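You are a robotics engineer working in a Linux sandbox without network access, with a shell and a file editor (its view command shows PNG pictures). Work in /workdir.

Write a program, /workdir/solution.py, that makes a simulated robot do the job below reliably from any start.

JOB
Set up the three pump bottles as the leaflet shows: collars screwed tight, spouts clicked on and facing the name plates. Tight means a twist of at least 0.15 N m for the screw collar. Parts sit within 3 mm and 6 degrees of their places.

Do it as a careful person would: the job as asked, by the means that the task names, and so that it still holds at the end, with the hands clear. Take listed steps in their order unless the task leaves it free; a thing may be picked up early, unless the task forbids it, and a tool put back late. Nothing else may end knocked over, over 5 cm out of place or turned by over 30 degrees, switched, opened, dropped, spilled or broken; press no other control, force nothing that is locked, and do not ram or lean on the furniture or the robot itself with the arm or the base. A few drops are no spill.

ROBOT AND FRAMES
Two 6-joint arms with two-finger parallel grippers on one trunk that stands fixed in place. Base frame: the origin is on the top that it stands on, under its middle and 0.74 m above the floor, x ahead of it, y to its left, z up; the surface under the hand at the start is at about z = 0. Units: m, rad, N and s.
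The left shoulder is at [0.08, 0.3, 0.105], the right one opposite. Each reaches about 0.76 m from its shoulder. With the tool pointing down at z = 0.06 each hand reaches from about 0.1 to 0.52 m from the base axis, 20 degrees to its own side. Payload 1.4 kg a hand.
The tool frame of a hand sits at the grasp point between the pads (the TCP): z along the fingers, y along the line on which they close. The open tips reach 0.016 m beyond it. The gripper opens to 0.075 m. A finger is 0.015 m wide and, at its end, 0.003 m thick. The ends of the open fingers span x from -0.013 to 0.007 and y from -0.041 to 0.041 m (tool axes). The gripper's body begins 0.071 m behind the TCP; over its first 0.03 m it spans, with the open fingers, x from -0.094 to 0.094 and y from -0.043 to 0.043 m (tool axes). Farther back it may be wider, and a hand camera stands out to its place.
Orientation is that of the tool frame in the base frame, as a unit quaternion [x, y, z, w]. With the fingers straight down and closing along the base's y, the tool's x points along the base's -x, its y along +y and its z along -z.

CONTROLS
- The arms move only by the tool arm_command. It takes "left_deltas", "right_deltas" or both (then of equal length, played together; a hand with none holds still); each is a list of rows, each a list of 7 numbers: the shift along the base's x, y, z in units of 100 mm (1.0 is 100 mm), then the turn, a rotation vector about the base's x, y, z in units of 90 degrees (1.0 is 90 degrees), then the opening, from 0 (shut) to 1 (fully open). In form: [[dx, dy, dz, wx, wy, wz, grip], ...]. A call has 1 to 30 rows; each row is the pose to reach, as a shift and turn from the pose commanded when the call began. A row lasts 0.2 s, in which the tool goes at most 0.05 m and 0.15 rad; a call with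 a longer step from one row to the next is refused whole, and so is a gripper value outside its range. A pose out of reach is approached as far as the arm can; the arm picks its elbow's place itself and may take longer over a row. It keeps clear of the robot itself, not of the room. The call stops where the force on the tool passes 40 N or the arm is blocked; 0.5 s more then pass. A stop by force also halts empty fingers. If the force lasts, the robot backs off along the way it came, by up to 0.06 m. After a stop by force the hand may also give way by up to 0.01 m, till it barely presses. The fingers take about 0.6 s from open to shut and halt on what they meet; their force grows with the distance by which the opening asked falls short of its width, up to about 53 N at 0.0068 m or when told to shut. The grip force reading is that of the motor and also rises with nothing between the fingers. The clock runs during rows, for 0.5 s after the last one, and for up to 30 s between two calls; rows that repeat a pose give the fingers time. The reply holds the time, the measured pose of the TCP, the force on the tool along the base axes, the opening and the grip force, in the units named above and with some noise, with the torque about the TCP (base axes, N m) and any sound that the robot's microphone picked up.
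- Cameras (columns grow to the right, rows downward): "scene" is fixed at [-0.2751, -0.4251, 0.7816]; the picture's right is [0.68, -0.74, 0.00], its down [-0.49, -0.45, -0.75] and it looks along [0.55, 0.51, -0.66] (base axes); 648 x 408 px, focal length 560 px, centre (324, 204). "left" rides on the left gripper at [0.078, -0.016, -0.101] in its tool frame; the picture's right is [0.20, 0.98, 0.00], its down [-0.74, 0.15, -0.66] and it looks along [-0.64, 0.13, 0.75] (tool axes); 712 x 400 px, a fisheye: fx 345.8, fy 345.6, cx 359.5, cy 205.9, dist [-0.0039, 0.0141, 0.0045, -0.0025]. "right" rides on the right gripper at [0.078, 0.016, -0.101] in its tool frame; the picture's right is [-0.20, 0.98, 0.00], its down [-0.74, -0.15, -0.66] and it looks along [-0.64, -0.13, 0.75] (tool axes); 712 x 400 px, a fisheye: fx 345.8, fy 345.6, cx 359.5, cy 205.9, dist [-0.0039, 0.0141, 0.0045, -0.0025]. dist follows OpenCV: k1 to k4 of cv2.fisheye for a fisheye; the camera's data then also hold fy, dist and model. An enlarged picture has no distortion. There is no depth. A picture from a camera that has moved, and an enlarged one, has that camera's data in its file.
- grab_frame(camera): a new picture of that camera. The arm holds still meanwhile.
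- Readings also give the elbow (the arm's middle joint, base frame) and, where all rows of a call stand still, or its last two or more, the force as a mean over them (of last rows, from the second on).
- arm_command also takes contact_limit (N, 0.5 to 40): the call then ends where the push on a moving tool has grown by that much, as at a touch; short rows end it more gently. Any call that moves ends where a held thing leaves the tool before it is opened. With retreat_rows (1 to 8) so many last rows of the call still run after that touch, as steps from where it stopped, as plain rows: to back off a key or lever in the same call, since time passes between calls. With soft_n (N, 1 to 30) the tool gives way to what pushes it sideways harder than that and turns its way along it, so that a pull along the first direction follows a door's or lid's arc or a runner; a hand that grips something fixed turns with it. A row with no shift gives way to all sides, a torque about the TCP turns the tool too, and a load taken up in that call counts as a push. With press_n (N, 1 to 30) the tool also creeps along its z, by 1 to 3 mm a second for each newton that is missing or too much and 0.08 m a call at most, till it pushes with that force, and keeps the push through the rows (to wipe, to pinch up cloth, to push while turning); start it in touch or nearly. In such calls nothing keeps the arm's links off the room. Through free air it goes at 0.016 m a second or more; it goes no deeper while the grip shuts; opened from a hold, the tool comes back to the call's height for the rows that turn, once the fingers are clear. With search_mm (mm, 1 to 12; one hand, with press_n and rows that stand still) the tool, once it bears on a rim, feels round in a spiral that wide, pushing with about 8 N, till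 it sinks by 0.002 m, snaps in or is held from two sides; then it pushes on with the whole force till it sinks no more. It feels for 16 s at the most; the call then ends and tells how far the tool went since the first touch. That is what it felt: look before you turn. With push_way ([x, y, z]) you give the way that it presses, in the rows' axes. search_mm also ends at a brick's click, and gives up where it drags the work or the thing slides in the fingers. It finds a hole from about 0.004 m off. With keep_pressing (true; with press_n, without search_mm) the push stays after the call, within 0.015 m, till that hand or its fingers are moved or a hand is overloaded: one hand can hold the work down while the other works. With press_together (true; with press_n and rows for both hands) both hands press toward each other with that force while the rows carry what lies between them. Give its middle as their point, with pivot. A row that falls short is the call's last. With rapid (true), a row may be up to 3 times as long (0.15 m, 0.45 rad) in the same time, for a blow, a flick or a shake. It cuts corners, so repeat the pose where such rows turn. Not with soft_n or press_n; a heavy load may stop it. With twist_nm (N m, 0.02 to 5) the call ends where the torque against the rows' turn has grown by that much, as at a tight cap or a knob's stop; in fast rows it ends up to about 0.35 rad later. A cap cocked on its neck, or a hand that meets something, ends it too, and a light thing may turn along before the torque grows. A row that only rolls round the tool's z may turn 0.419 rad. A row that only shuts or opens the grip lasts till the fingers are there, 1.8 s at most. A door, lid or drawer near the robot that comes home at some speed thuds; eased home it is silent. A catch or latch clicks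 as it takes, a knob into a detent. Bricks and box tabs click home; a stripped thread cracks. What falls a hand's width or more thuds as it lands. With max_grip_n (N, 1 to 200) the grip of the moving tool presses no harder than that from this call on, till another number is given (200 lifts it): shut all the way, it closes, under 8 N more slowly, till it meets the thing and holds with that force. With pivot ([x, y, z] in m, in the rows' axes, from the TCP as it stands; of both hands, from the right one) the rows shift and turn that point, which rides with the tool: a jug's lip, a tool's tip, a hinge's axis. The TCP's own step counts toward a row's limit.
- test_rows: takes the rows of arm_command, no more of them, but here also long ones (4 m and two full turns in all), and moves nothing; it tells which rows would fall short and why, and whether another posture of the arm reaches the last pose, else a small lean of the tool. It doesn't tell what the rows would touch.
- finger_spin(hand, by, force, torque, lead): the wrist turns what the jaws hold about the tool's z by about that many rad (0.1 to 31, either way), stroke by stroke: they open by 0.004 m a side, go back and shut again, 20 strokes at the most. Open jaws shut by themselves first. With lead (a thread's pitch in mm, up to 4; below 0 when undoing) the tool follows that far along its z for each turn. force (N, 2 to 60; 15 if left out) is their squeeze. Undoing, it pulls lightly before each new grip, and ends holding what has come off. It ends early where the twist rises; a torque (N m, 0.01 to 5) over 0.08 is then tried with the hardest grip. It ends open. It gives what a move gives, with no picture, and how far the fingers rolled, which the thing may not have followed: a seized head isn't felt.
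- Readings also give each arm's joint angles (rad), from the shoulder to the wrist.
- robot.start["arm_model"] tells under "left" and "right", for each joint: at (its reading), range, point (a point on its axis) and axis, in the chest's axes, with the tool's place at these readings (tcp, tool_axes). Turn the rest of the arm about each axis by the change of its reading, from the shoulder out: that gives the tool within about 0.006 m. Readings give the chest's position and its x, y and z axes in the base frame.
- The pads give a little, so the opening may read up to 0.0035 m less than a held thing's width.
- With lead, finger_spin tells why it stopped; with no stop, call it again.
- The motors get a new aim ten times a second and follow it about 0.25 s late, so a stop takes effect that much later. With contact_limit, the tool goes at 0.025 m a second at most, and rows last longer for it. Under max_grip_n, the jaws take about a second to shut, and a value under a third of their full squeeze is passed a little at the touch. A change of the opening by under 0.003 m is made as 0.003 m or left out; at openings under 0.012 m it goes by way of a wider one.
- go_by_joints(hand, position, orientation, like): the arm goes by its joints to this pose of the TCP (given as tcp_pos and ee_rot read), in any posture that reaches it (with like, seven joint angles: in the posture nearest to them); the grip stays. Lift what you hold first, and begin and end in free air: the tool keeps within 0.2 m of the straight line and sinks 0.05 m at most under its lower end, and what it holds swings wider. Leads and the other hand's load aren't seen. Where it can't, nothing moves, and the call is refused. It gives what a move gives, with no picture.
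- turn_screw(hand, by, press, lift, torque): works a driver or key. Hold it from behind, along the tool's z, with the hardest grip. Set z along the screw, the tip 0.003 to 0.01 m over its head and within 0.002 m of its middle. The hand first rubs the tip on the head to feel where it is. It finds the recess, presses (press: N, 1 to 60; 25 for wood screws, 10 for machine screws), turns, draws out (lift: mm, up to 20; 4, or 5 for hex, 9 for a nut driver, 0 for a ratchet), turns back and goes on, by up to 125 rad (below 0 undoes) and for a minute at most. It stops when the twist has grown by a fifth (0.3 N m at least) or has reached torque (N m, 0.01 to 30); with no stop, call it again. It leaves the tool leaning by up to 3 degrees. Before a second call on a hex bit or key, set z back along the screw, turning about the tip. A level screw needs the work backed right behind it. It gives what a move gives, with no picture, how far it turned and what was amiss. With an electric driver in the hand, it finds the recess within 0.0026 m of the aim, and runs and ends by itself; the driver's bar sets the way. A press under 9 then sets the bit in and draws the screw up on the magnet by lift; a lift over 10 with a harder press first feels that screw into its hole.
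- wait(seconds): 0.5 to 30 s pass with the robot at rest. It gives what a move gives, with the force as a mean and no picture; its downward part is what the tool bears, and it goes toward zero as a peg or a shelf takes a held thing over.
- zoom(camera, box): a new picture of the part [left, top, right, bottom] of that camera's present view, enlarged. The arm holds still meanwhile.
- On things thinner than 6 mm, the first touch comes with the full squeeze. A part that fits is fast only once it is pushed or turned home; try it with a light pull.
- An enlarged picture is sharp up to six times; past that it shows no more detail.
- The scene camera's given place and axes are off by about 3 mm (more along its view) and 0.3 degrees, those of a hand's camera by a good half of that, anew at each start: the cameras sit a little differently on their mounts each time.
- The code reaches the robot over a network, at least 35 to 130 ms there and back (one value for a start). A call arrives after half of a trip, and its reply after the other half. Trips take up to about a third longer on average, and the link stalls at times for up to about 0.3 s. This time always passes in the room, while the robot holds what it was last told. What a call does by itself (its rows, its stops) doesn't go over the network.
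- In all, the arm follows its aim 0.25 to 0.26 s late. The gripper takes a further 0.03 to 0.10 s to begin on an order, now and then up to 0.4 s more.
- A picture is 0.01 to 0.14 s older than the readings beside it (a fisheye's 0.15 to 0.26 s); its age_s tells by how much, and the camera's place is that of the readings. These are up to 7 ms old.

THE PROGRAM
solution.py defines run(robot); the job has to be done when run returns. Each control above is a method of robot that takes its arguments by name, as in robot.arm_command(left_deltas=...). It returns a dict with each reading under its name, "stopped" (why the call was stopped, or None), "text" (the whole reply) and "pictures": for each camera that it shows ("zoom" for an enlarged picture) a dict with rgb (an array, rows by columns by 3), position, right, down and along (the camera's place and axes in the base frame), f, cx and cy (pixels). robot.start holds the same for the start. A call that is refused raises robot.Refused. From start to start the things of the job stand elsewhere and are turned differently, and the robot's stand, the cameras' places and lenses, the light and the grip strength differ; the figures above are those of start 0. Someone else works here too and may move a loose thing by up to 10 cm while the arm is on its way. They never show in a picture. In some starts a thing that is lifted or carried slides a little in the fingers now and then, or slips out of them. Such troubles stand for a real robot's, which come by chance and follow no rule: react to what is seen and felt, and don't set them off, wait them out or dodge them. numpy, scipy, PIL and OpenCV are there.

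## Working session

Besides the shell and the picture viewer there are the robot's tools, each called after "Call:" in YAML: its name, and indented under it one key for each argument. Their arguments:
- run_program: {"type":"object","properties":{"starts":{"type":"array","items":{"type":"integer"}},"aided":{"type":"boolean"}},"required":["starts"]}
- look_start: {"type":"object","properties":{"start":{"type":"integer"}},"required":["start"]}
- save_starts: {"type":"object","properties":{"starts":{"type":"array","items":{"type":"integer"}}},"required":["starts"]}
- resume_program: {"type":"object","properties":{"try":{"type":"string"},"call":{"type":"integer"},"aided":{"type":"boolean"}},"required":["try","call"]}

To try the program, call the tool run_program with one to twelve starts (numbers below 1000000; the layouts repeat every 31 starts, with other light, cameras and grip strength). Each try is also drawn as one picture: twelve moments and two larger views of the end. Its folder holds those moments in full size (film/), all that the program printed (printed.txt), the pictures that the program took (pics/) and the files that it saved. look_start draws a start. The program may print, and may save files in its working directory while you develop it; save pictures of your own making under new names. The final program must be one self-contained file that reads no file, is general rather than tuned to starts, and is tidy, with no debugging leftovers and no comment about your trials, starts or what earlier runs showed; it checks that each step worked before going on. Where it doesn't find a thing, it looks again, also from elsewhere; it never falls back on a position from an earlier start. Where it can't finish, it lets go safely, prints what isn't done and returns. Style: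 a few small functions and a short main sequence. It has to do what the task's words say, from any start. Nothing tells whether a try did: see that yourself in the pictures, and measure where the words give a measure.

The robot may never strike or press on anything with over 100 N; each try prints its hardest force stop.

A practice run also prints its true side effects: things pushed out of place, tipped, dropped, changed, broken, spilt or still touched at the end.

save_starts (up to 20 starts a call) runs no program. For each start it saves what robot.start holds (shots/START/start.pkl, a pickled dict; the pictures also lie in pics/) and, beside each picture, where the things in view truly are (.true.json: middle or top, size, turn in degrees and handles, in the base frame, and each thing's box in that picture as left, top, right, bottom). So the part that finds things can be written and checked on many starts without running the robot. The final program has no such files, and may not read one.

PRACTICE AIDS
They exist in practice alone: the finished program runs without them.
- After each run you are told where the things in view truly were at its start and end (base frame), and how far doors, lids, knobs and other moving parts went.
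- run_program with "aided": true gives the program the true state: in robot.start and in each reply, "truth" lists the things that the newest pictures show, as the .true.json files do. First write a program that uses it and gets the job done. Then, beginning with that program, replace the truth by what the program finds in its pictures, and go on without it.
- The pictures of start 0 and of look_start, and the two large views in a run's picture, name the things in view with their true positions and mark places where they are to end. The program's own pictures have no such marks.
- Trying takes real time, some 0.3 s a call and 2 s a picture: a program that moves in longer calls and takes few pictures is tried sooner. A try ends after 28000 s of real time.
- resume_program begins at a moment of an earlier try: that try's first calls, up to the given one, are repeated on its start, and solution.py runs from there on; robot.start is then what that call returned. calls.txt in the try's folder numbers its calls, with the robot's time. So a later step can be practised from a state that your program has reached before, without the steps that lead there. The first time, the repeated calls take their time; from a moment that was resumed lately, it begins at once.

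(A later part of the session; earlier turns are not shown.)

```bash
cd /workdir && cat src/a_geometry.py src/b_shapes.py src/c_belief.py
```

```text
"""Set up three pump bottles in their tray, in the leaflet's order.

The arms are soft and their readings are off by degrees, so the program keeps one Kalman filter over
the cameras, the arms' errors and every part.  It is fed by fitting the parts' edges to pictures.
"""
import collections
import itertools
from functools import partial

import cv2
import numpy as np
from scipy.spatial.transform import Rotation

MM, DEG = 1e-3, np.pi / 180
inv, norm = np.linalg.inv, np.linalg.norm


# ---------------------------------------------------------------- poses (4 x 4, or stacks of them)

def pose(shift=(0, 0, 0), turn=(0, 0, 0)):
    shift, turn = np.broadcast_arrays(np.array(shift, float), np.array(turn, float))
    T = np.zeros(shift.shape[:-1] + (4, 4))
    T[..., :3, :3] = Rotation.from_rotvec(turn.reshape(-1, 3).copy()).as_matrix().reshape(T[..., :3, :3].shape)
    T[..., :3, 3], T[..., 3, 3] = shift, 1
    return T


def at(x=0, y=0, z=0, yaw=0):
    x, y, z, yaw = np.broadcast_arrays(x, y, z, yaw)
    return pose(np.stack([x, y, z], -1), yaw[..., None] * [0, 0, 1])


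def moved(d):
    return pose(d[..., :3], d[..., 3:])


def twist(T):
    turn = Rotation.from_matrix(T[..., :3, :3].reshape(-1, 3, 3)).as_rotvec()
    return np.concatenate([T[..., :3, 3], turn.reshape(T.shape[:-2] + (3,))], -1)


def raised(T, height):
    return at(z=height) @ T


def line(poses):
    """Closely spaced poses on the straight lines through these."""
    return np.vstack([a @ moved(np.linspace(0, 1, 16)[:, None] * twist(inv(a) @ b)) for a, b in zip(poses, poses[1:])])


def resampled(rows, lengths, fractions):
    """The polyline through the rows, whose pieces have these lengths, at fractions of its whole length."""
    marks = np.r_[0, np.cumsum(lengths + 1e-9)]
    return np.array([np.interp(fractions * marks[-1], marks, column) for column in rows.T]).T


def apply(T, points):
    return points @ T[..., :3, :3].swapaxes(-1, -2) + T[..., None, :3, 3]


def placed(T, balls):
    centres = apply(T, balls[:, :3])
    return np.concatenate([centres, np.broadcast_to(balls[:, 3:], centres.shape[:-1] + (1,))], -1)


def lattice(region, step, z=0):
    return np.array(list(itertools.product(*[np.arange(low, high, step) for low, high in zip(*region)], [z])))


def unit(v):
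    return v / np.maximum(norm(v, axis=-1, keepdims=True), 1e-12)


def heading(T):
    return np.arctan2(T[..., 1, 0], T[..., 0, 0])


def pointing(yaw, tilt):
    """Tool orientation: fingers down, tilted up toward the direction yaw."""
    return at(yaw=yaw) @ pose(turn=(np.pi - np.asarray(tilt))[..., None] * [0, 1, 0])


def doubt(xy=0, z=0, tilt=0, yaw=0):
    """Standard deviations of a pose, from mm and degrees."""
    return np.array([xy * MM, xy * MM, z * MM, tilt * DEG, tilt * DEG, yaw * DEG])


# ---------------------------------------------------------------- shapes (sizes in mm)

def ring(a, b, r, z, steps):
    """Outline of an a x b rectangle with corner radius r."""
    corners = np.repeat([[1, 1], [-1, 1], [-1, -1], [1, -1]], steps + 1, 0) * [a / 2 - r, b / 2 - r]
    angle = (np.arange(4)[:, None] + np.linspace(0, 1, steps + 1)).ravel() * np.pi / 2
    return np.c_[corners + r * np.c_[np.cos(angle), np.sin(angle)], np.full(len(angle), z)]


def loft(rings, kinds, place=np.eye(4), step=3):
    """Edge points of the surface through the rings: position, direction, both face normals, sharpness.

    An inner ring is of kind s (sharp), o (seen only as an outline) or - (never seen)."""
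    V = apply(place, np.array(rings, float) * MM)
    W = np.roll(V, -1, 1)
    N = unit(np.cross(W[1:] - V[:-1], V[1:] - W[:-1]))
    lines = [(V[i + 1, j], W[i + 1, j], N[i, j], N[i + 1, j], kind == 's')
             for i, kind in enumerate(kinds) if kind != '-' for j in range(V.shape[1])]
    lines += [(V[i, j], V[i + 1, j], N[i, j - 1], N[i, j], N[i, j - 1] @ N[i, j] < .5)
              for i, j in np.ndindex(N.shape[:2]) if abs(N[i, j - 1] @ N[i, j]) < .99999]
    return np.array([[*(a + (b - a) * (k + .5) / n), *unit(b - a), *n1, *n2, sharp]
                     for a, b, n1, n2, sharp in lines
                     for n in [max(1, round(norm(b - a) / MM / step))] for k in range(n)])


def lathe(profile, kinds, place=np.eye(4), step=3):
    angle = np.arange(40) * np.pi / 20
    return loft([np.c_[np.cos(angle), np.sin(angle), np.ones(40)] * [max(r, .01), max(r, .01), z]
                 for r, z in profile], kinds, place, step)


def block(a, b, height, place=np.eye(4), step=3):
    sizes = (.01, .01, 0), (a, b, 0), (a, b, height), (.01, .01, height)
    return loft([ring(a, b, 0, z, 0) for a, b, z in sizes], 'ss', place, step)


def rim(a, b, r, place):
    edges = loft([ring(a + 2, b + 2, r + 1, 0, 2), ring(a, b, r, 0, 2), ring(a, b, r, -1, 2)], 's', place, 4)
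    return edges[edges[:, 12] > 0]


def prism(a, b, r, bottom, top, x=0, y=0):
    """A solid with rounded upright edges: its centre's pose and [half sizes, radius]."""
    return at(x * MM, y * MM, (bottom + top) / 2 * MM), np.array([a / 2, b / 2, (top - bottom) / 2, r]) * MM


def drum(r, bottom, top):
    return prism(2 * r, 2 * r, r, bottom, top)


def finger_edges(side):
    rings = [[[6.5, y, z], [x, inner + (y - inner) * taper, z], [x, inner, z], [6.5, inner, z]]
             for z, x, y, inner, taper in FINGER]
    edges = loft(rings + [np.mean(rings[-1], 0) + np.array(rings[-1]) * [.01, .01, 0]], '--o', step=1.5)
    return edges[edges[:, 2] > -.05] * [1, side, 1, 1, side, 1, 1, side, 1, 1, side, 1, 0]


def hidden(eye, points, solids, grow):
    """Which points lie in or behind one of the solids."""
    covered = np.zeros(len(points), bool)
    for place, size in solids:
        near, far = apply(inv(place), eye[None])[0], apply(inv(place), points)
        reach = np.abs(FACES) @ (size[:3] - [size[3], size[3], 0]) + size[3] * (FACES[:, 2] == 0) + grow
        slope = (far - near) @ FACES.T + 1e-12
        cut = (reach - FACES @ near) / slope
        covered |= np.where(slope < 0, cut, 0).max(1) < np.where(slope > 0, cut, 1).min(1)
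    return covered


def gaps(balls, solids):
    """How far each sphere [x, y, z, radius] is from the nearest solid."""
    gap, centres = np.ones(balls.shape[:-1]), balls[..., :3].reshape(-1, 3)
    low, high = centres.min(0), centres.max(0)
    for place, (a, b, c, r) in solids:
        if norm(place[:3, 3] - place[:3, 3].clip(low, high)) > norm([a, b, c]) + .07:
            continue
        x, y, z = abs(place[:3, :3].T @ (centres - place[:3, 3]).T) - np.c_[[a - r, b - r, c]]
        flat = np.hypot(np.maximum(x, 0), np.maximum(y, 0)) + np.minimum(np.maximum(x, y), 0) - r
        distance = np.hypot(np.maximum(flat, 0), np.maximum(z, 0)) + np.minimum(np.maximum(flat, z), 0)
        gap = np.minimum(gap, distance.reshape(gap.shape) - balls[..., 3])
    return gap


class Shape:
    """Edges for the cameras, solids for the planner, and the yaws (degrees) to try when searching."""

    def __init__(self, edges, solids, middle=(0, 0, 0), yaws=(0,)):
        self.edges, self.solids, self.middle = np.vstack(edges), solids, np.array(middle) * MM
        self.radius = norm(self.edges[:, :3] - self.middle, axis=1).max()
        self.rests, self.centre = at(yaw=np.array(yaws) * DEG), np.eye(4)
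        self.balls = np.vstack([self.filled(*solid) for solid in solids] + [np.zeros((0, 4))])

    @staticmethod
    def filled(place, size):
        r = max(size[:3].min(), size[:3].max() / 6)
        spans = [np.linspace(r - half, half - r, int(half / r + .7)) if half > 1.3 * r else [0] for half in size[:3]]
        centres = apply(place, np.array(list(itertools.product(*spans))))
        return np.c_[centres, np.full(len(centres), r)]

    def facing(self, eye):
        """The edges that show from there: sharp ones and outlines."""
        view = eye - self.edges[:, :3]
        first, second = (view * self.edges[:, 6:9]).sum(1) > 0, (view * self.edges[:, 9:12]).sum(1) > 0
        edges = self.edges[np.where(self.edges[:, 12] > 0, first | second, first ^ second)]
        return edges[~hidden(eye, edges[:, :3], self.solids, -.6 * MM)]


class Part(Shape):
    """A shape that is handled: the grip is at a height over its foot, that deep beyond the TCP.

    The hand aims as if the part stood with the lean, and lifts it by the rise."""

    def __init__(self, *shape, height, depth, width, force, sides, symmetric, slack=18, rise=45, lean=(0, 0, 0)):
        super().__init__(*shape)
        self.width, self.gape, self.rise = width * MM, (width + slack) * MM, rise * MM
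        self.centre, self.force, self.symmetric = at(z=height * MM), force, symmetric
        self.turns = at(yaw=np.array(sides if symmetric else [0]) * DEG)
        self.lean = self.centre @ pose(turn=np.array(lean) * DEG) @ inv(self.centre)
        self.grasps = self.centre @ pointing(np.array(sides) * DEG, TILTS[:, None]) @ at(z=-depth * MM)


TILTS = np.array([-45, -30, -15, 0, 10, 20, 30, 36, 42, 50, 60, 75]) * DEG
SIDES = np.arange(16) * np.pi / 8
FACES = np.vstack([np.c_[np.cos(SIDES), np.sin(SIDES), np.zeros(16)], [[0, 0, 1], [0, 0, -1]]])
FINGER = (-58, -69, 26.6, 3.5, .6), (-35, -49, 17, 2.4, .6), (-12, -30, 7.6, 1.3, .6), (14.6, -5.4, 2.8, 0, 1)
TRAY_TOP = 33.7
POCKETS = {'blue': 75, 'cream': 0, 'red': -75}
TRAY = Shape([block(100, 230, TRAY_TOP, step=4)]
             + [rim(a, b, r, at(x * MM, y * MM, TRAY_TOP * MM)) for y in POCKETS.values()
                for a, b, r, x in ((52.2, 52.2, 4, 14), (5.4, 45.6, 1.5, -37))],
             [prism(100, 230, 0, 0, TRAY_TOP)], (0, 0, 30), range(-9, 10, 3))
RACK = Shape([block(180, 88, 18, at(y=-.0185), 6), block(180, 40, 98, at(y=.0425), 6)],
             [prism(180, 85, 0, 0, 18, y=-20), prism(180, 36, 0, 0, 98, y=44.5)], (0, 0, 18), range(-30, 31, 3))
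RACK_HOLES, RACK_SLOTS = at([-.062, 0, .062], .0424, .01), at([-.062, 0, .062], -.0297, .008)
BOTTLE = Part([loft([ring(49 - 2 * d, 49 - 2 * d, 5.6 - d, z, 4) for d, z in
                     ((3, 0), (1, 0), (0, 1.5), (0, 86.5), (1, 88), (3, 88))], 'oooo', step=4),
               lathe([(11.4, 91), (11.4, 103), (10.4, 104), (8, 104), (8, 103.5)], 'oos')],
              [prism(49, 49, 5.6, 0, 88), drum(11.4, 88, 104)], (0, 0, 60), range(0, 90, 10),
              height=72, depth=0, width=49, force=25, sides=range(0, 360, 90), symmetric=True)
PUMP = Part([lathe([(0, 0), (2.4, 0), (2.4, 52), (7, 62), (7, 88), (11.2, 88), (11.2, 90), (6.9, 90), (6.9, 104),
                    (4, 104), (4, 123.2), (3.2, 124), (0, 124)], 'o-o-os-s-oo')],
            [drum(2.4, 0, 62), drum(6.9, 62, 104), drum(11.2, 88, 90), drum(4, 104, 124)], (0, 0, 95),
            height=100.5, depth=10, width=13.8, force=40, sides=range(0, 360, 15), symmetric=True, rise=100)
COLLAR = Part([lathe([(0, 0), (15.7, 0), (15.7, 15.9), (14.9, 16.7), (7.3, 16.7), (7.3, 16.2)], 'ooss')],
              [drum(15.7, 0, 16.7)], (0, 0, 10),
              height=11, depth=10, width=31.4, force=25, sides=range(0, 360, 15), symmetric=True)
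NOZZLE = pose((0, 0, .0171), (0, 90 * DEG, 0))
SPOUT = Part([lathe([(0, 0), (9, 0), (9, 11.8), (12.5, 11.8), (12.5, 21.5), (11.6, 22.4), (0, 22.4)], 'o-oos'),
              lathe([(3.1, 13.5), (3.1, 33)], '', NOZZLE, 1),
              lathe([(3, 1), (2.9, 8), (0, 8)], 'o', pose((.034, 0, .0171), (0, 125 * DEG, 0)), 1)],
             [drum(9, 0, 11.8), drum(12.5, 11.8, 22.4), (NOZZLE @ at(z=.025), np.array([3.1, 3.1, 13, 3.1]) * MM)],
             (0, 0, 16), range(0, 360, 10), height=16, depth=10, width=25, force=40,
             sides=(-30, -15, 0, 15, 30, 150, 165, 180, 195, 210), symmetric=False)
PLATE = Part([block(4, 43.8, 31.8)], [prism(4, 43.8, 0, 0, 31.8)], (0, 0, 20),
             height=27, depth=10, width=43.8, force=15, sides=(0,), symmetric=False, slack=10, lean=(6, 0, 3))
LEAN = pose((0, 0, .006), (0, 30 * DEG, 0))
LEAFLET = Shape([block(.1, w, h, LEAN @ at(0, y * MM, z * MM), 12) for w, h, y, z in
                 ((420, 297, 0, 0), (200, 257, 100, 8), (200, 257, 0, 8), (400, 129, 0, 8), (90, 40, -150, 42))],
                [(LEAN @ at(.021, 0, .145), np.array([.02, .21, .152, 0]))], (60, 0, 100), np.arange(-6, 7, 1.5))
POLE = [drum(51, 0, 40), drum(36, 40, 95), (pose((-.078, 0, .31), (0, -18 * DEG, 0)), np.array([.02, .02, .26, .02]))]
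# Left of the tray stand the things and the leaflet of another job.
NEIGHBOURS = [prism(340, 800, 0, 0, 70, 30, 733), (at(.2, .68) @ LEAFLET.solids[0][0], LEAFLET.solids[0][1])]
TABLE = np.array([[-.37, -.41], [.27, .45]])


# ---------------------------------------------------------------- the Kalman filter

class Belief:
    """Mean x and covariance P of all errors.  A pose is a function of x, or of a stack X of such."""

    def __init__(self):
        self.x, self.P = np.zeros(0), np.zeros((0, 0))

    def add(self, sigma):
        block = slice(len(self.x), len(self.x) + len(sigma))
        self.x, self.P = np.pad(self.x, (0, len(sigma))), np.pad(self.P, (0, len(sigma)))
        self.fade(block, 0, sigma)
        return block

    def fade(self, block, keep, sigma):
        self.x[block] *= keep
        self.P[block] *= keep
        self.P[:, block] *= keep
        self.P[block, block] += np.diag(np.square(sigma))

    def linear(self, function):
        """The pose at the mean, and how its twist changes with x."""
        T = function(self.x + 1e-6 * np.eye(len(self.x) + 1, len(self.x), -1))
        return T[0], twist(inv(T[0]) @ T[1:]).T / 1e-6

    def fuse(self, J, H, b):
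        """Take in a measurement of J dx, given as information matrix H and vector b."""
        gain = self.P @ J.T @ inv(np.eye(len(H)) + H @ J @ self.P @ J.T)
        self.x = self.x + gain @ b
        P = self.P - gain @ H @ J @ self.P
        self.P = (P + P.T) / 2

    def pin(self, function, sigma):
        """Take in that the pose is the identity, to within sigma."""
        T, J = self.linear(function)
        H = np.diag(1 / np.square(sigma))
        self.fuse(J, H, H @ twist(inv(T)))


class Frame:
    """An uncertain pose that rides on a parent (None: the table).  Its errors turn about the pivot."""

    def __init__(self, belief, parent, rest, sigma, pivot=np.eye(4)):
        self.belief, self.block, self.pivot = belief, belief.add(sigma), pivot
        self.parent, self.rest = parent, rest

    def pose(self, X=None):
        T = self.rest @ self.pivot @ moved((self.belief.x if X is None else X)[..., self.block]) @ inv(self.pivot)
        return T if self.parent is None else self.parent.pose(X) @ T

    def seen_from(self, other):
        return self.pose if other is None else lambda X=None: inv(other.pose(X)) @ self.pose(X)

    def put(self, parent, rest, sigma):
        self.parent, self.rest = parent, rest
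        self.belief.fade(self.block, 0, sigma)

    def loosen(self, sigma):
        self.belief.fade(self.block, 1, sigma)

    def attach(self, parent, sigma):
        """Change the parent and keep the pose."""
        rest, J = self.belief.linear(lambda X: self.seen_from(parent)(X) @ self.pivot)
        change = np.eye(J.shape[1])
        change[self.block] = J
        self.belief.P = change @ self.belief.P @ change.T
        self.belief.x[self.block] = 0
        self.parent, self.rest = parent, rest @ inv(self.pivot)
        self.loosen(sigma)


class Thing(Frame):
    def __init__(self, belief, name, shape, parent=None):
        super().__init__(belief, parent, None, doubt(.1), shape.centre)
        self.name, self.shape, self.tints = name, shape, []

    def lose(self):
        self.rest = self.parent = None
        self.tints = []

    def known(self):
        return self.rest is not None and (not isinstance(self.parent, Thing) or self.parent.known())

    def middle(self):
        return apply(self.pose(), self.shape.middle[None])[0]

    def halo(self):
        """Points just outside the thing's edges."""
        edges = self.shape.edges
        return apply(self.pose(), edges[:, :3] + 4 * MM * unit(edges[:, 6:9] + edges[:, 9:12]))

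    def solids(self):
        T = self.pose()
        return [(T @ place, size) for place, size in self.shape.solids]
```

```bash
cd /workdir && cat src/d_vision.py src/e_arm.py src/f_world.py
```

```text
# ---------------------------------------------------------------- fitting shapes to pictures

# Information matrix and vector, the twist found, the share of edges that agree, and the share in view.
Fit = collections.namedtuple('Fit', 'H b twist agreement shown')


def camera_pose(data):
    axes = Rotation.from_matrix(np.c_[data['right'], data['down'], data['along']])
    return pose(data['position'], axes.as_rotvec())


def thinned(rows, limit):
    return rows[np.linspace(0, len(rows) - 1, min(limit, len(rows))).astype(int)]


class Picture:
    """All poses and points here are in the camera's frame."""

    def __init__(self, data):
        self.data, self.f, self.size = data, data['f'], np.array(data['rgb'].shape[1::-1])
        image = cv2.GaussianBlur(16 * np.sqrt(data['rgb'].astype(np.float32) + 4), (0, 0), 1)
        self.dx, self.dy = (cv2.Sobel(image, -1, i, 1 - i, scale=1 / 8) for i in (1, 0))
        self.smooth, self.white = cv2.blur(data['rgb'], (3, 3)), 0
        self.maps, self.solids, self.balls = {}, [], np.zeros((0, 4))

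    def project(self, points):
        data, scale = self.data, 1 / np.maximum(points[..., 2], 1e-3)
        if 'dist' in data:
            radius = np.hypot(points[..., 0], points[..., 1]) + 1e-12
            angle = np.arctan2(radius, points[..., 2])
            scale = angle * np.polyval([*data['dist'][::-1], 1], angle ** 2) / radius
        return points[..., :2] * scale[..., None] * [self.f, data.get('fy', self.f)] + [data['cx'] - .5, data['cy'] - .5]

    def inside(self, points, margin=5):
        pixels = self.project(points)
        return (points[:, 2] > .3 * norm(points, axis=1)) & (pixels > margin).all(1) & (pixels < self.size - margin).all(1)

    def block(self, view, solids, balls):
        """Take note of what may hide things."""
        balls = placed(view, balls)
        self.solids = [(view @ place, size) for place, size in solids]
        self.balls = balls[norm(balls[:, :3], axis=1) > balls[:, 3] + .03]

    def clear(self, points):
        along = (points @ self.balls[:, :3].T / (points ** 2).sum(1)[:, None]).clip(0, 1)
        miss = norm(along[..., None] * points[:, None] - self.balls[:, :3], axis=2) - self.balls[:, 3]
        return (miss > MM).all(1) & ~hidden(np.zeros(3), points, self.solids, MM)

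    def sees(self, points):
        shown = self.inside(points)
        shown[shown] = self.clear(points[shown])
        return shown

    def visible(self, shape, T, limit=300):
        edges = shape.facing(inv(T)[:3, 3])
        shown = self.sees(apply(T, edges[:, :3]))
        return thinned(edges[shown], limit), shown.mean()

    def tints(self, points):
        """Log ratios of red and blue to green."""
        u, v = self.project(points).round().clip(0, self.size - 1).astype(int).T
        levels = np.log(self.smooth[v, u] + 4.)
        return levels[:, [0, 2]] - levels[:, 1:2] - self.white

    def outline(self, edges, T):
        """Pixels of the edge points and the edges' normals there."""
        pixels = self.project(apply(T, edges[:, :3]))
        along = unit(self.project(apply(T, edges[:, :3] + 1e-4 * edges[:, 3:6])) - pixels)
        return pixels, along[..., ::-1] * [-1, 1]

    def slopes(self, edges, T):
        """How far each edge point moves along its normal with each part of a twist of T."""
        pixels, normals = self.outline(edges, T)
        shifted = self.project(apply(T @ moved(1e-5 * np.eye(6)), edges[:, :3]))
        return ((shifted - pixels) * normals).sum(2).T / 1e-5

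    @staticmethod
    def strength(dx, dy, cos, sin):
        across, along = norm(dx * cos + dy * sin, axis=-1), norm(dy * cos - dx * sin, axis=-1)
        return np.maximum(across - along, 0)

    def edge_maps(self, blur):
        """For eight directions, how much nearer than usual each pixel is to an edge of that direction."""
        if not self.maps:
            self.maps[0] = []
            for cos, sin in np.float32(FACES[:8, :2]):
                m = self.strength(self.dx, self.dy, cos, sin)
                ahead, behind = (cv2.warpAffine(m, np.array([[1, 0, k * cos], [0, 1, k * sin]]), m.shape[::-1]) for k in (1, -1))
                self.maps[0].append((m > ahead) * (m >= behind) * m ** 2 / (m ** 2 + 4))
        if blur not in self.maps:
            near = [cv2.GaussianBlur(m, (0, 0), blur) for m in self.maps[0]]
            self.maps[blur] = np.minimum(np.array([m - cv2.blur(m, (10 * blur + 1,) * 2) for m in near]) * 2.5 * blur, .6)
        return self.maps[blur]

    def lookup(self, edges, T):
        pixels, normals = self.outline(edges, T)
        u, v = np.moveaxis(pixels.round().astype(int), -1, 0)
        return np.round(np.arctan2(normals[..., 1], normals[..., 0]) * 8 / np.pi).astype(int) % 8, v, u

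    def agreement(self, maps, way, v, u):
        v_in, u_in = v.clip(0, self.size[1] - 1), u.clip(0, self.size[0] - 1)
        return (maps[way, v_in, u_in] * (v == v_in) * (u == u_in)).mean(-1)

    def match(self, edges, T, sigma):
        """Offset along each normal to the best edge nearby, and its weight."""
        pixels, normals = self.outline(edges, T)
        steps = np.arange(-3 * sigma - 1, 3 * sigma + 1.1, .5)
        lines = [np.float32(pixels[:, None] + steps[:, None] * normals[:, None] + side * normals[:, None, ::-1] * [1, -1])
                 for side in (-1.5, 0, 1.5)]
        dx, dy = (sum(cv2.remap(g, line, None, cv2.INTER_LINEAR) for line in lines) / 3 for g in (self.dx, self.dy))
        profile = self.strength(dx, dy, normals[:, :1, None], normals[:, 1:, None])
        left, mid, right = profile[:, :-2], profile[:, 1:-1], profile[:, 2:]
        weight = (mid > left) * (mid >= right) * (mid > 1) * mid / (mid + 3) * np.exp(-.5 * (steps[1:-1] / sigma) ** 2)
        offset = steps[1:-1] + .25 * (left - right) / np.minimum(left - 2 * mid + right, -1e-6) * (weight > 0)
        best = np.arange(len(edges)), weight.argmax(1)
        return offset[best], weight[best]

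    def search(self, edges, T, S):
        """The most likely twist of T under the prior covariance S, by narrowing a cloud of guesses."""
        rng, G = np.random.default_rng(0), self.slopes(edges, T)
        root = np.linalg.cholesky(S + 1e-12 * np.eye(6))
        cloud = best = rng.standard_normal((3000, 6)) * 1.3
        for _ in range(6):
            spread = np.sqrt(np.mean((G @ root @ np.cov(cloud.T) * (G @ root)).sum(1)))
            if spread < 1.5:
                break
            maps = self.edge_maps(2 ** int(np.clip(np.log2(spread / 3), 0, 3)))
            merit = 60 * self.agreement(maps, *self.lookup(edges, T @ moved(cloud @ root.T))) - .5 * (cloud ** 2).sum(1)
            best = cloud[np.argsort(-merit)[:25]]
            cloud = np.repeat(best, 40, 0) + rng.multivariate_normal(np.zeros(6), .4 * np.cov(best.T), 1000)
        return root @ best[:5].mean(0) * (len(best) == 25)

    def fit(self, visible, T, S):
        """Fit edges near T, whose twist has the covariance S.  None if they are out of sight."""
        edges, _ = visible(T)
        if len(edges) < 12:
            return None
        d = self.search(thinned(edges, 100), T, S)
        fine = max(1, .3 * MM * self.f / np.median(norm(apply(T, edges[:, :3]), axis=1)))
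        for sigma in np.r_[2, 1.5, np.ones(10)] * fine:
            place = T @ moved(d)
            edges, shown = visible(place)
            if len(edges) < 12:
                return None
            (offset, weight), G = self.match(edges, place, sigma), self.slopes(edges, place)
            trust = weight * min(.5, 25 / len(edges)) / (.6 * fine) ** 2
            H, b = G.T * trust @ G, G.T * trust @ (offset + G @ d)
            d, last = S @ np.linalg.solve(np.eye(6) + H @ S, b), d
            if sigma == fine and (d - last) @ H @ (d - last) < .05:
                break
        return Fit(H, b, d, np.mean(weight > .25), shown)

    def scan(self, shape, view, region):
        """Poses on the table inside the region (low and high corner) where the shape may be, best first."""
        step, found, height = 3 * MM, [], inv(view)[2, 3]
        n = int(np.clip(.04 * height / step, 4, 14))
        tile = lattice([[-n, -n], [n, n]], 1) * step
        for x, y, _ in lattice(region + n * step, 2 * n * step):
            middle = np.array([[x, y, shape.middle[2]]])
            spots = apply(view, middle + tile)
            keep = (self.inside if shape is LEAFLET else self.sees)(spots) & (norm(spots, axis=1) < 2 * height + .05)
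            if not keep.any():
                continue
            du, dv = (self.project(spots[keep]) - self.project(apply(view, middle))).round().astype(int).T[..., None]
            maps = self.edge_maps(2 ** int(np.clip(np.log2(step * self.f / norm(spots[0])), shape.radius > .06, 2)))
            for rest in shape.rests:
                T = view @ at(x, y) @ rest
                way, v, u = self.lookup(thinned(shape.facing(inv(T)[:3, 3]), 90), T)
                scores = self.agreement(maps, way, v + dv, u + du)
                found.append((scores.max(), pose(tile[keep][scores.argmax()]) @ at(x, y) @ rest))
        best = []
        for score, T in sorted(found, key=lambda f: -f[0]):
            if len(best) < 10 and score > .05 and all(norm(T[:3, 3] - other[:3, 3]) > .02 for other in best):
                best.append(T)
        return best


# ---------------------------------------------------------------- an arm

JOINTS = [0, 1, 3, 4, 5, 6]
FRICTION, SCATTER = np.array([.34, .88, .95, .76, .64, .6]) * DEG, .16 * DEG
STIFFNESS = np.array([80, 80, 80, 10, 10, 10])
# Spread of the joints' offsets, sag and play, of the arm's foot and of the tool's mount.
ARM_ERRORS = np.r_[np.array([1, 1, 1, 4, 1.5, 1.5]) * DEG, np.array([0, .3, .3, .8, 1.2, .5]),
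                   np.array([.25, .1, .08, .08, .15, .15]) * DEG, doubt(6, 6, .9, 1.5), doubt(1.5, 1.5, .3, .5)]
OPEN = .075
WOBBLE = doubt(.5, .5, .12, .12)


def finger_balls():
    table, balls = np.array(FINGER), []
    for z in 13, 8, 2, -5, -13, -23, -35, -48, -62:
        back, outer, inner = (np.interp(z, table[:, 0], table[:, k]) for k in (1, 2, 3))
        r = max(2.5, (outer - inner) / 2)
        balls += [(x, (outer + inner) / 2, z, r) for x in np.linspace(6.5 - r, back + r, int((6.5 - back) / (r + 2)) + 1)]
    return np.array(balls + [(-80, 14, -72, 16)]) * MM


def hand_balls(side):
    body = [(x, y, -92, 20) for x in (-76, -46, -16) for y in (-26, 0, 26)] + [(-44, 0, z, 35) for z in (-120, -150)]
    stalk = [(x, -side * (x + 20) * .16, -126, 13) for x in (0, 20, 40, 60)]
    return np.array(body + stalk + [(82, -16 * side, -112, 21)]) * MM


class Arm:
    """Kinematics with the estimated errors.  q are joint readings; each method takes stacks, too."""

    def __init__(self, belief, start, name):
        self.belief, self.name, self.side = belief, name, 1 if name == 'left' else -1
        model, chest = start['arm_model'][name], np.array(start['chest position'])
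        self.zero, self.range, axes, points = (np.array(model[k])[JOINTS] for k in ('at', 'range', 'axis', 'point'))
        self.axes, self.points = unit(axes), points + chest
        self.screws = np.zeros((6, 4, 4))
        self.screws[:, :3, :3] = np.cross(np.eye(3), self.axes[:, None])
        self.screws[:, :3, 3] = -np.cross(self.axes, self.points)
        self.tool = pose(model['tcp'] + chest, Rotation.from_matrix(np.transpose(model['tool_axes'])).as_rotvec())
        self.straight = np.r_[0, self.zero[1:3], np.pi - self.zero[1:3].sum(), np.pi / 2, 0]
        self.shifts = self.jacobian(self.zero).T * [1, 1, 1, 0, 0, 0]
        self.errors, self.wobble = belief.add(ARM_ERRORS), belief.add(WOBBLE)
        self.q = self.command = self.zero
        self.held, self.opening = None, OPEN
        self.fingers = [Thing(belief, 'finger', Shape([finger_edges(s)], []), self) for s in (1, -1)]
        self.read(start)
        self.camera = Frame(belief, self, inv(self.read_pose) @ camera_pose(start['pictures'][name]), doubt(1.5, 1.5, .2, .2))
        foot, shoulder, elbow, wrist, motor, _ = self.points
        bend = elbow + [.06, 0, .06]
        self.limbs = [np.vstack([np.c_[np.linspace(a, b, n), np.full(n, r)] for a, b, n, r in limb]) for limb in (
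            [(foot * [1, 1, .5], shoulder, 2, .05)], [(shoulder, elbow, 7, .042)],
            [(elbow, bend, 2, .06), (bend, wrist, 6, .042)], [(wrist, motor, 3, .04)])]
        self.hand, self.finger = hand_balls(self.side), finger_balls()

    def links(self, q):
        angle = (q - self.zero)[..., None, None]
        turns = np.eye(4) + np.sin(angle) * self.screws + (1 - np.cos(angle)) * (self.screws @ self.screws)
        return list(itertools.accumulate(np.moveaxis(turns, -3, 0), np.matmul))

    def fk(self, q):
        return self.links(q)[-1] @ self.tool

    def jacobian(self, q):
        """Rows: the tool's shift and turn in the base frame.  Columns: joints."""
        links = np.stack(self.links(q), -3)
        axes = (links[..., :3, :3] @ self.axes[..., None])[..., 0]
        lever = (links[..., 5:, :, :] @ self.tool)[..., :3, 3] - apply(links, self.points[:, None])[..., 0, :]
        return np.concatenate([np.cross(axes, lever), axes], -1).swapaxes(-1, -2)

    def ik(self, T):
        """Closed form: the last two axes meet, and the three before them are parallel."""
        links = self.links(self.straight)
        home, sign = links[-1] @ self.tool, np.sign(self.axes[[0, 4, 5], [2, 0, 2]])
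        _, shoulder, elbow, wrist, motor, _ = [apply(link, p[None])[0] - self.points[0] for link, p in zip(links, self.points)]
        centre = np.r_[wrist[:2], motor[2]] + self.points[0]
        target = apply(T @ inv(home), centre[None])[..., 0, :] - self.points[0]
        swing = np.arctan2(target[..., 1], target[..., 0])
        R = (at(yaw=-swing) @ T @ inv(home))[..., :3, :3]
        pitch, roll = np.arctan2(R[..., 0, 2], R[..., 2, 2]), np.arctan2(R[..., 1, 0], R[..., 1, 1])
        shoulder, upper, fore = (v[0] + 1j * v[2] for v in (shoulder, elbow - shoulder, wrist - elbow))
        span = norm(target[..., :2], axis=-1) + 1j * (target[..., 2] + (wrist[2] - motor[2]) * np.exp(-1j * pitch)) - shoulder
        cos = (abs(span) ** 2 + abs(upper) ** 2 - abs(fore) ** 2) / (2 * abs(span) * abs(upper))
        reached = abs(upper) * span / abs(span) * np.exp(1j * np.arccos(cos.clip(-1, 1)))
        first, second = np.angle(upper / reached), np.angle(fore / (span - reached))
        q = np.stack([sign[0] * swing, first, second - first, pitch - second,
                      -sign[1] * np.arcsin(R[..., 1, 2].clip(-1, 1)), sign[2] * roll], -1)
        return self.straight + q + 9 * (abs(cos) > .99)[..., None]

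    def true_links(self, q, lag, X=None):
        X = self.belief.x if X is None else X
        offset, sag, play, base, tool = np.split(X[..., self.errors], 5, -1)
        base = base - offset @ self.shifts
        J, T = self.jacobian(q), self.fk(q)
        weight = J[..., 2, :] + (J[..., 3:, :] * np.cross(T[..., :3, :3] @ [-.04, 0, -.12], [0, 0, 1])[..., None]).sum(-2)
        links = [moved(base) @ link for link in self.links(q + offset + .1 * sag * weight + play * np.tanh(lag / FRICTION))]
        return links[:4] + [links[5] @ self.tool @ moved(tool + X[..., self.wobble])]

    def pose(self, X=None):
        return self.true_links(self.q, self.command - self.q, X)[-1]

    def joints_for(self, T, lag=0):
        """The readings at which the tool truly is at T."""
        aim = T
        for _ in range(3):
            q = self.ik(aim).clip(*self.range.T)
            aim = T @ inv(self.true_links(q, lag)[-1]) @ self.fk(q)
        return self.ik(aim)

    def give(self, q, push=0):
        """How far the soft joints give way under their load, and when the tool pushes down that hard."""
        weight = 2 if self.held and self.held.shape is BOTTLE else .4
        return (weight - push) * self.jacobian(q)[..., 2, :] / STIFFNESS

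    def lags(self, path):
        """How far the command must run ahead of each posture on the path, against the joints' friction."""
        anchor, lags = path[0], [(self.command - self.q - self.give(self.q)).clip(-FRICTION, FRICTION)]
        for q in path[1:]:
            turning = abs(q - anchor) > .12 * DEG
            lags.append(np.where(turning, np.sign(q - anchor) * FRICTION, lags[-1]))
            anchor = np.where(turning, q, anchor)
        return np.array(lags)

    def strides(self, path):
        """The length of each piece of the path, as a share of the most that one row may do."""
        T = self.fk(path)
        steps = twist(inv(T[:-1]) @ T[1:])
        return np.maximum(norm(steps[:, :3], axis=1) / .05, norm(steps[:, 3:], axis=1) / .15)

    def margin(self, q):
        return np.minimum(q - self.range[:, 0], self.range[:, 1] - q).min(-1)

    def balls(self, q, width, extra=()):
        """The arm as spheres [x, y, z, radius]."""
        fingers = [(self.finger + [0, width / 2, 0, 0]) * [1, side, 1, 1] for side in (1, -1)]
        groups = zip(self.true_links(q, 0), self.limbs + [np.vstack([self.hand, *fingers, *extra])])
        return np.concatenate([placed(link, balls) for link, balls in groups], -2)

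    def read(self, reply):
        self.read_pose = pose(reply[self.name + '_tcp_pos'], Rotation.from_quat(reply[self.name + '_ee_rot']).as_rotvec())
        q = self.ik(self.read_pose)
        keep = np.exp(-norm(q - self.q) / .6)
        self.belief.fade(self.wobble, keep, WOBBLE * np.sqrt(1 - keep ** 2))
        self.q, self.width = q, reply[self.name + '_grip_width']
        for finger, side in zip(self.fingers, (1, -1)):
            finger.put(self, at(y=side * self.width / 2), [.1 * MM, .6 * MM, .1 * MM, 0, 0, 0])


# ---------------------------------------------------------------- what is where

TINTS = {'blue': (-.25, .27), 'cream': (.08, -.16), 'red': (.65, -.15)}
ON_TABLE, LOOSE, SURPRISE = doubt(8, .05, .05, 5), doubt(3, 1, .3, 4), doubt(4, 4, .8, .8)


class Trouble(Exception):
    """A step did not work."""


class World:
    def __init__(self, robot):
        self.robot, self.belief, self.rng = robot, Belief(), np.random.default_rng(0)
        self.arms = [Arm(self.belief, robot.start, name) for name in ('left', 'right')]
        self.scene = Frame(self.belief, None, camera_pose(robot.start['pictures']['scene']), doubt(3, 5, .3, .3))
        self.lenses = {name: Picture(data) for name, data in robot.start['pictures'].items()}
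        self.tray, self.rack, self.leaflet = self.things = [
            Thing(self.belief, name, shape) for name, shape in (('tray', TRAY), ('rack', RACK), ('leaflet', LEAFLET))]
        self.bottles, self.pumps, self.collars, self.spouts, self.plates = kinds = [
            [Thing(self.belief, name, shape) for _ in POCKETS] for name, shape in
            (('bottle', BOTTLE), ('pump', PUMP), ('collar', COLLAR), ('spout', SPOUT), ('name plate', PLATE))]
        self.things += sum(kinds, [])
        for pump, hole, plate, slot in zip(self.pumps, RACK_HOLES, self.plates, RACK_SLOTS):
            pump.put(self.rack, hole, doubt(.7, .3, .5, 0))
            plate.put(self.rack, slot, doubt(.6, .3, 1.5, 1))

    def known(self):
        return [thing for thing in self.things if thing.known()]

    def lost(self):
        return [thing for thing in self.things if thing.rest is None]

    def solids(self, *without):
        solids = POLE + [solid for thing in self.known() if thing not in without for solid in thing.solids()]
        return solids + [(self.tray.pose() @ place, size) for place, size in NEIGHBOURS * self.tray.known()]

    def region(self):
        """Low and high corner of the table's part where the things of the job may be."""
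        return TABLE + self.tray.pose()[:2, 3] if self.tray.known() else np.array([[.05, -.55], [.55, .45]])

    def shoot(self, arm=None, point=None, radius=.05):
        """A picture from an arm's camera or the scene's, enlarged around a point if one is given."""
        name, camera = (arm.name, arm.camera) if arm else ('scene', self.scene)
        lens = self.lenses[name]
        if point is None:
            data = self.robot.grab_frame(camera=name)['pictures'][name]
        else:
            spot = apply(inv(camera.pose()), point[None])
            half = np.clip(radius * lens.f / norm(spot), 60 if arm else 34, 195) * np.array([1 if arm else 1.588, 1])
            centre = lens.project(spot)[0].clip(half, lens.size - half)
            data = self.robot.zoom(camera=name, box=np.r_[centre - half, centre + half].tolist())['pictures']['zoom']
        picture = Picture(data)
        aim = inv((arm.read_pose if arm else np.eye(4)) @ camera.rest) @ camera_pose(data)
        picture.arm, picture.pose = arm, lambda X=None: camera.pose(X) @ aim
        self.block_view(picture)
        table = apply(inv(picture.pose()), lattice(self.region(), .015))
        table = table[picture.sees(table)]
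        if point is None and len(table) > 300:
            lens.white = np.median(picture.tints(table), 0)
        picture.white = lens.white
        return picture

    def block_view(self, picture, thing=None):
        balls = np.vstack([arm.balls(arm.q, arm.width) for arm in self.arms if thing not in arm.fingers])
        picture.block(inv(picture.pose()), self.solids(thing), balls)

    def measure(self, picture, thing, slack=np.zeros(6)):
        """Fit the thing and take that in if it agrees.  True, False, or None where too little of it shows."""
        if not picture.inside(apply(thing.seen_from(picture)(), thing.shape.edges[::7, :3])).any():
            return None
        T, J = self.belief.linear(thing.seen_from(picture))
        self.block_view(picture, thing)
        extra = J[:, thing.block] * slack
        fit = picture.fit(partial(picture.visible, thing.shape), T, J @ self.belief.P @ J.T + extra @ extra.T)
        self.note(picture, thing, T, J, slack, fit)
        if fit is None or fit.agreement < (.65 if slack.any() else .5):
            return False if fit and fit.shown > .4 else None
        thing.loosen(slack)
        self.belief.fuse(J, fit.H, fit.b)
        if fit.shown > .4 and np.any(picture.white) and thing.shape in (BOTTLE, PLATE):
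            thing.tints.append(np.median(picture.tints(apply(thing.seen_from(picture)(), thing.shape.balls[:, :3])), 0))
        return True

    def align(self, picture):
        """Find a hand camera's pose from all things at once, which is safer than from any one."""
        arm, anchor, edges = picture.arm, self.tray.pose(), []
        for thing in self.known():
            if thing is not arm.held:
                self.block_view(picture, thing)
                seen, place = picture.visible(thing.shape, thing.seen_from(picture)(), 100)[0], inv(anchor) @ thing.pose()
                edges.append(np.c_[apply(place, seen[:, :3]), seen[:, 3:6] @ place[:3, :3].T])
        edges = np.vstack(edges)
        T, J = self.belief.linear(self.tray.seen_from(picture))
        S, slack = J @ self.belief.P @ J.T, J[:, arm.wobble] * SURPRISE
        fit = picture.fit(lambda T: (edges[picture.inside(apply(T, edges[:, :3]))], 1), T, S + slack @ slack.T)
        self.note(picture, self.tray, T, J, SURPRISE, fit)
        if fit and fit.agreement > .55:
            if fit.twist @ np.linalg.solve(np.eye(6) + fit.H @ S, fit.H @ fit.twist) > 30:
                self.belief.fade(arm.wobble, 1, SURPRISE)
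            self.belief.fuse(J, fit.H, fit.b)

    def note(self, *a):
        pass

    def look(self, arm=None, point=None, radius=.05):
        """Refine everything from a new picture, which keeps for each thing whether it was there."""
        picture = self.shoot(arm, point, radius)
        if arm and point is None and self.tray.known():
            self.align(picture)
        things = (arm.fingers if arm else []) + [thing for thing in self.known() if thing is not self.leaflet]
        picture.found = {thing: self.measure(picture, thing) for thing in things}
        return picture

    def candidates(self, picture, shape, region):
        """Free places where the picture shows the shape, as (merit, pose), best first."""
        self.block_view(picture)
        view, ranked = inv(picture.pose()), []
        for T in picture.scan(shape, view, region):
            J = self.belief.linear(lambda X: inv(picture.pose(X)) @ T)[1] * (not self.tray.known())
            fit = picture.fit(partial(picture.visible, shape), view @ T, J @ self.belief.P @ J.T + np.diag(LOOSE ** 2))
            if fit and fit.shown > .4 and (shape is LEAFLET or gaps(placed(T, shape.balls), self.solids()).min() > -.008):
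                ranked.append((fit.agreement * min(1, fit.shown + .3), T @ moved(fit.twist * [1, 1, 0, 0, 0, 1])))
        return sorted(ranked, key=lambda candidate: -candidate[0])

    def identify(self, arm, point):
        """Take an enlarged picture of the place and see which of the lost parts is there."""
        picture, best = self.shoot(arm, point, .06), (.7, None, None)
        for thing in {thing.shape: thing for thing in self.lost() if isinstance(thing.shape, Part)}.values():
            for agreement, T in self.candidates(picture, thing.shape, point[:2] + [[-.02], [.02]])[:1]:
                best = (agreement, T, thing) if agreement > best[0] else best
        if best[2]:
            best[2].put(None, best[1], ON_TABLE)
            self.measure(picture, best[2])

    def discover(self, picture):
        """Search the picture for all that is lost, the big things first."""
        for thing, needed in (self.tray, .76), (self.rack, .8), (self.leaflet, .62):
            if not thing.known() and (thing is self.tray or self.tray.known()):
                region = self.tray.pose()[:2, 3] + [[.12, -.15], [.26, .15]] if thing is self.leaflet else self.region()
                for merit, T in self.candidates(picture, thing.shape, region)[:1]:
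                    if merit > needed:
                        thing.put(None, T, ON_TABLE)
                        self.measure(picture, thing)
        for shape in BOTTLE, COLLAR, SPOUT:
            def wanted():
                return all(isinstance(thing.shape, Part) for thing in self.lost()) and shape in [thing.shape for thing in self.lost()]
            for merit, T in self.candidates(picture, shape, self.region()) if wanted() else []:
                if merit > .45 and wanted() and gaps(placed(T, shape.balls), self.solids()).min() > -.008:
                    self.identify(picture.arm, apply(T, shape.middle[None])[0])

    def covered(self, picture, points):
        """Where a small part would have shown whole in the picture."""
        self.block_view(picture)
        view = inv(picture.pose())
        near = norm(apply(view, points), axis=1) < 2 * picture.pose()[2, 3]
        return near & np.all([picture.sees(apply(view, points + .012 * side)) for side in FACES[:16:4]], 0)

    @staticmethod
    def by_colour(things):
        """The three things in the order of the pockets."""
        return min(itertools.permutations(things), key=lambda order: sum(
            norm(np.median(thing.tints, 0) - TINTS[colour]) ** 2 for colour, thing in zip(POCKETS, order) if thing.tints))
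```

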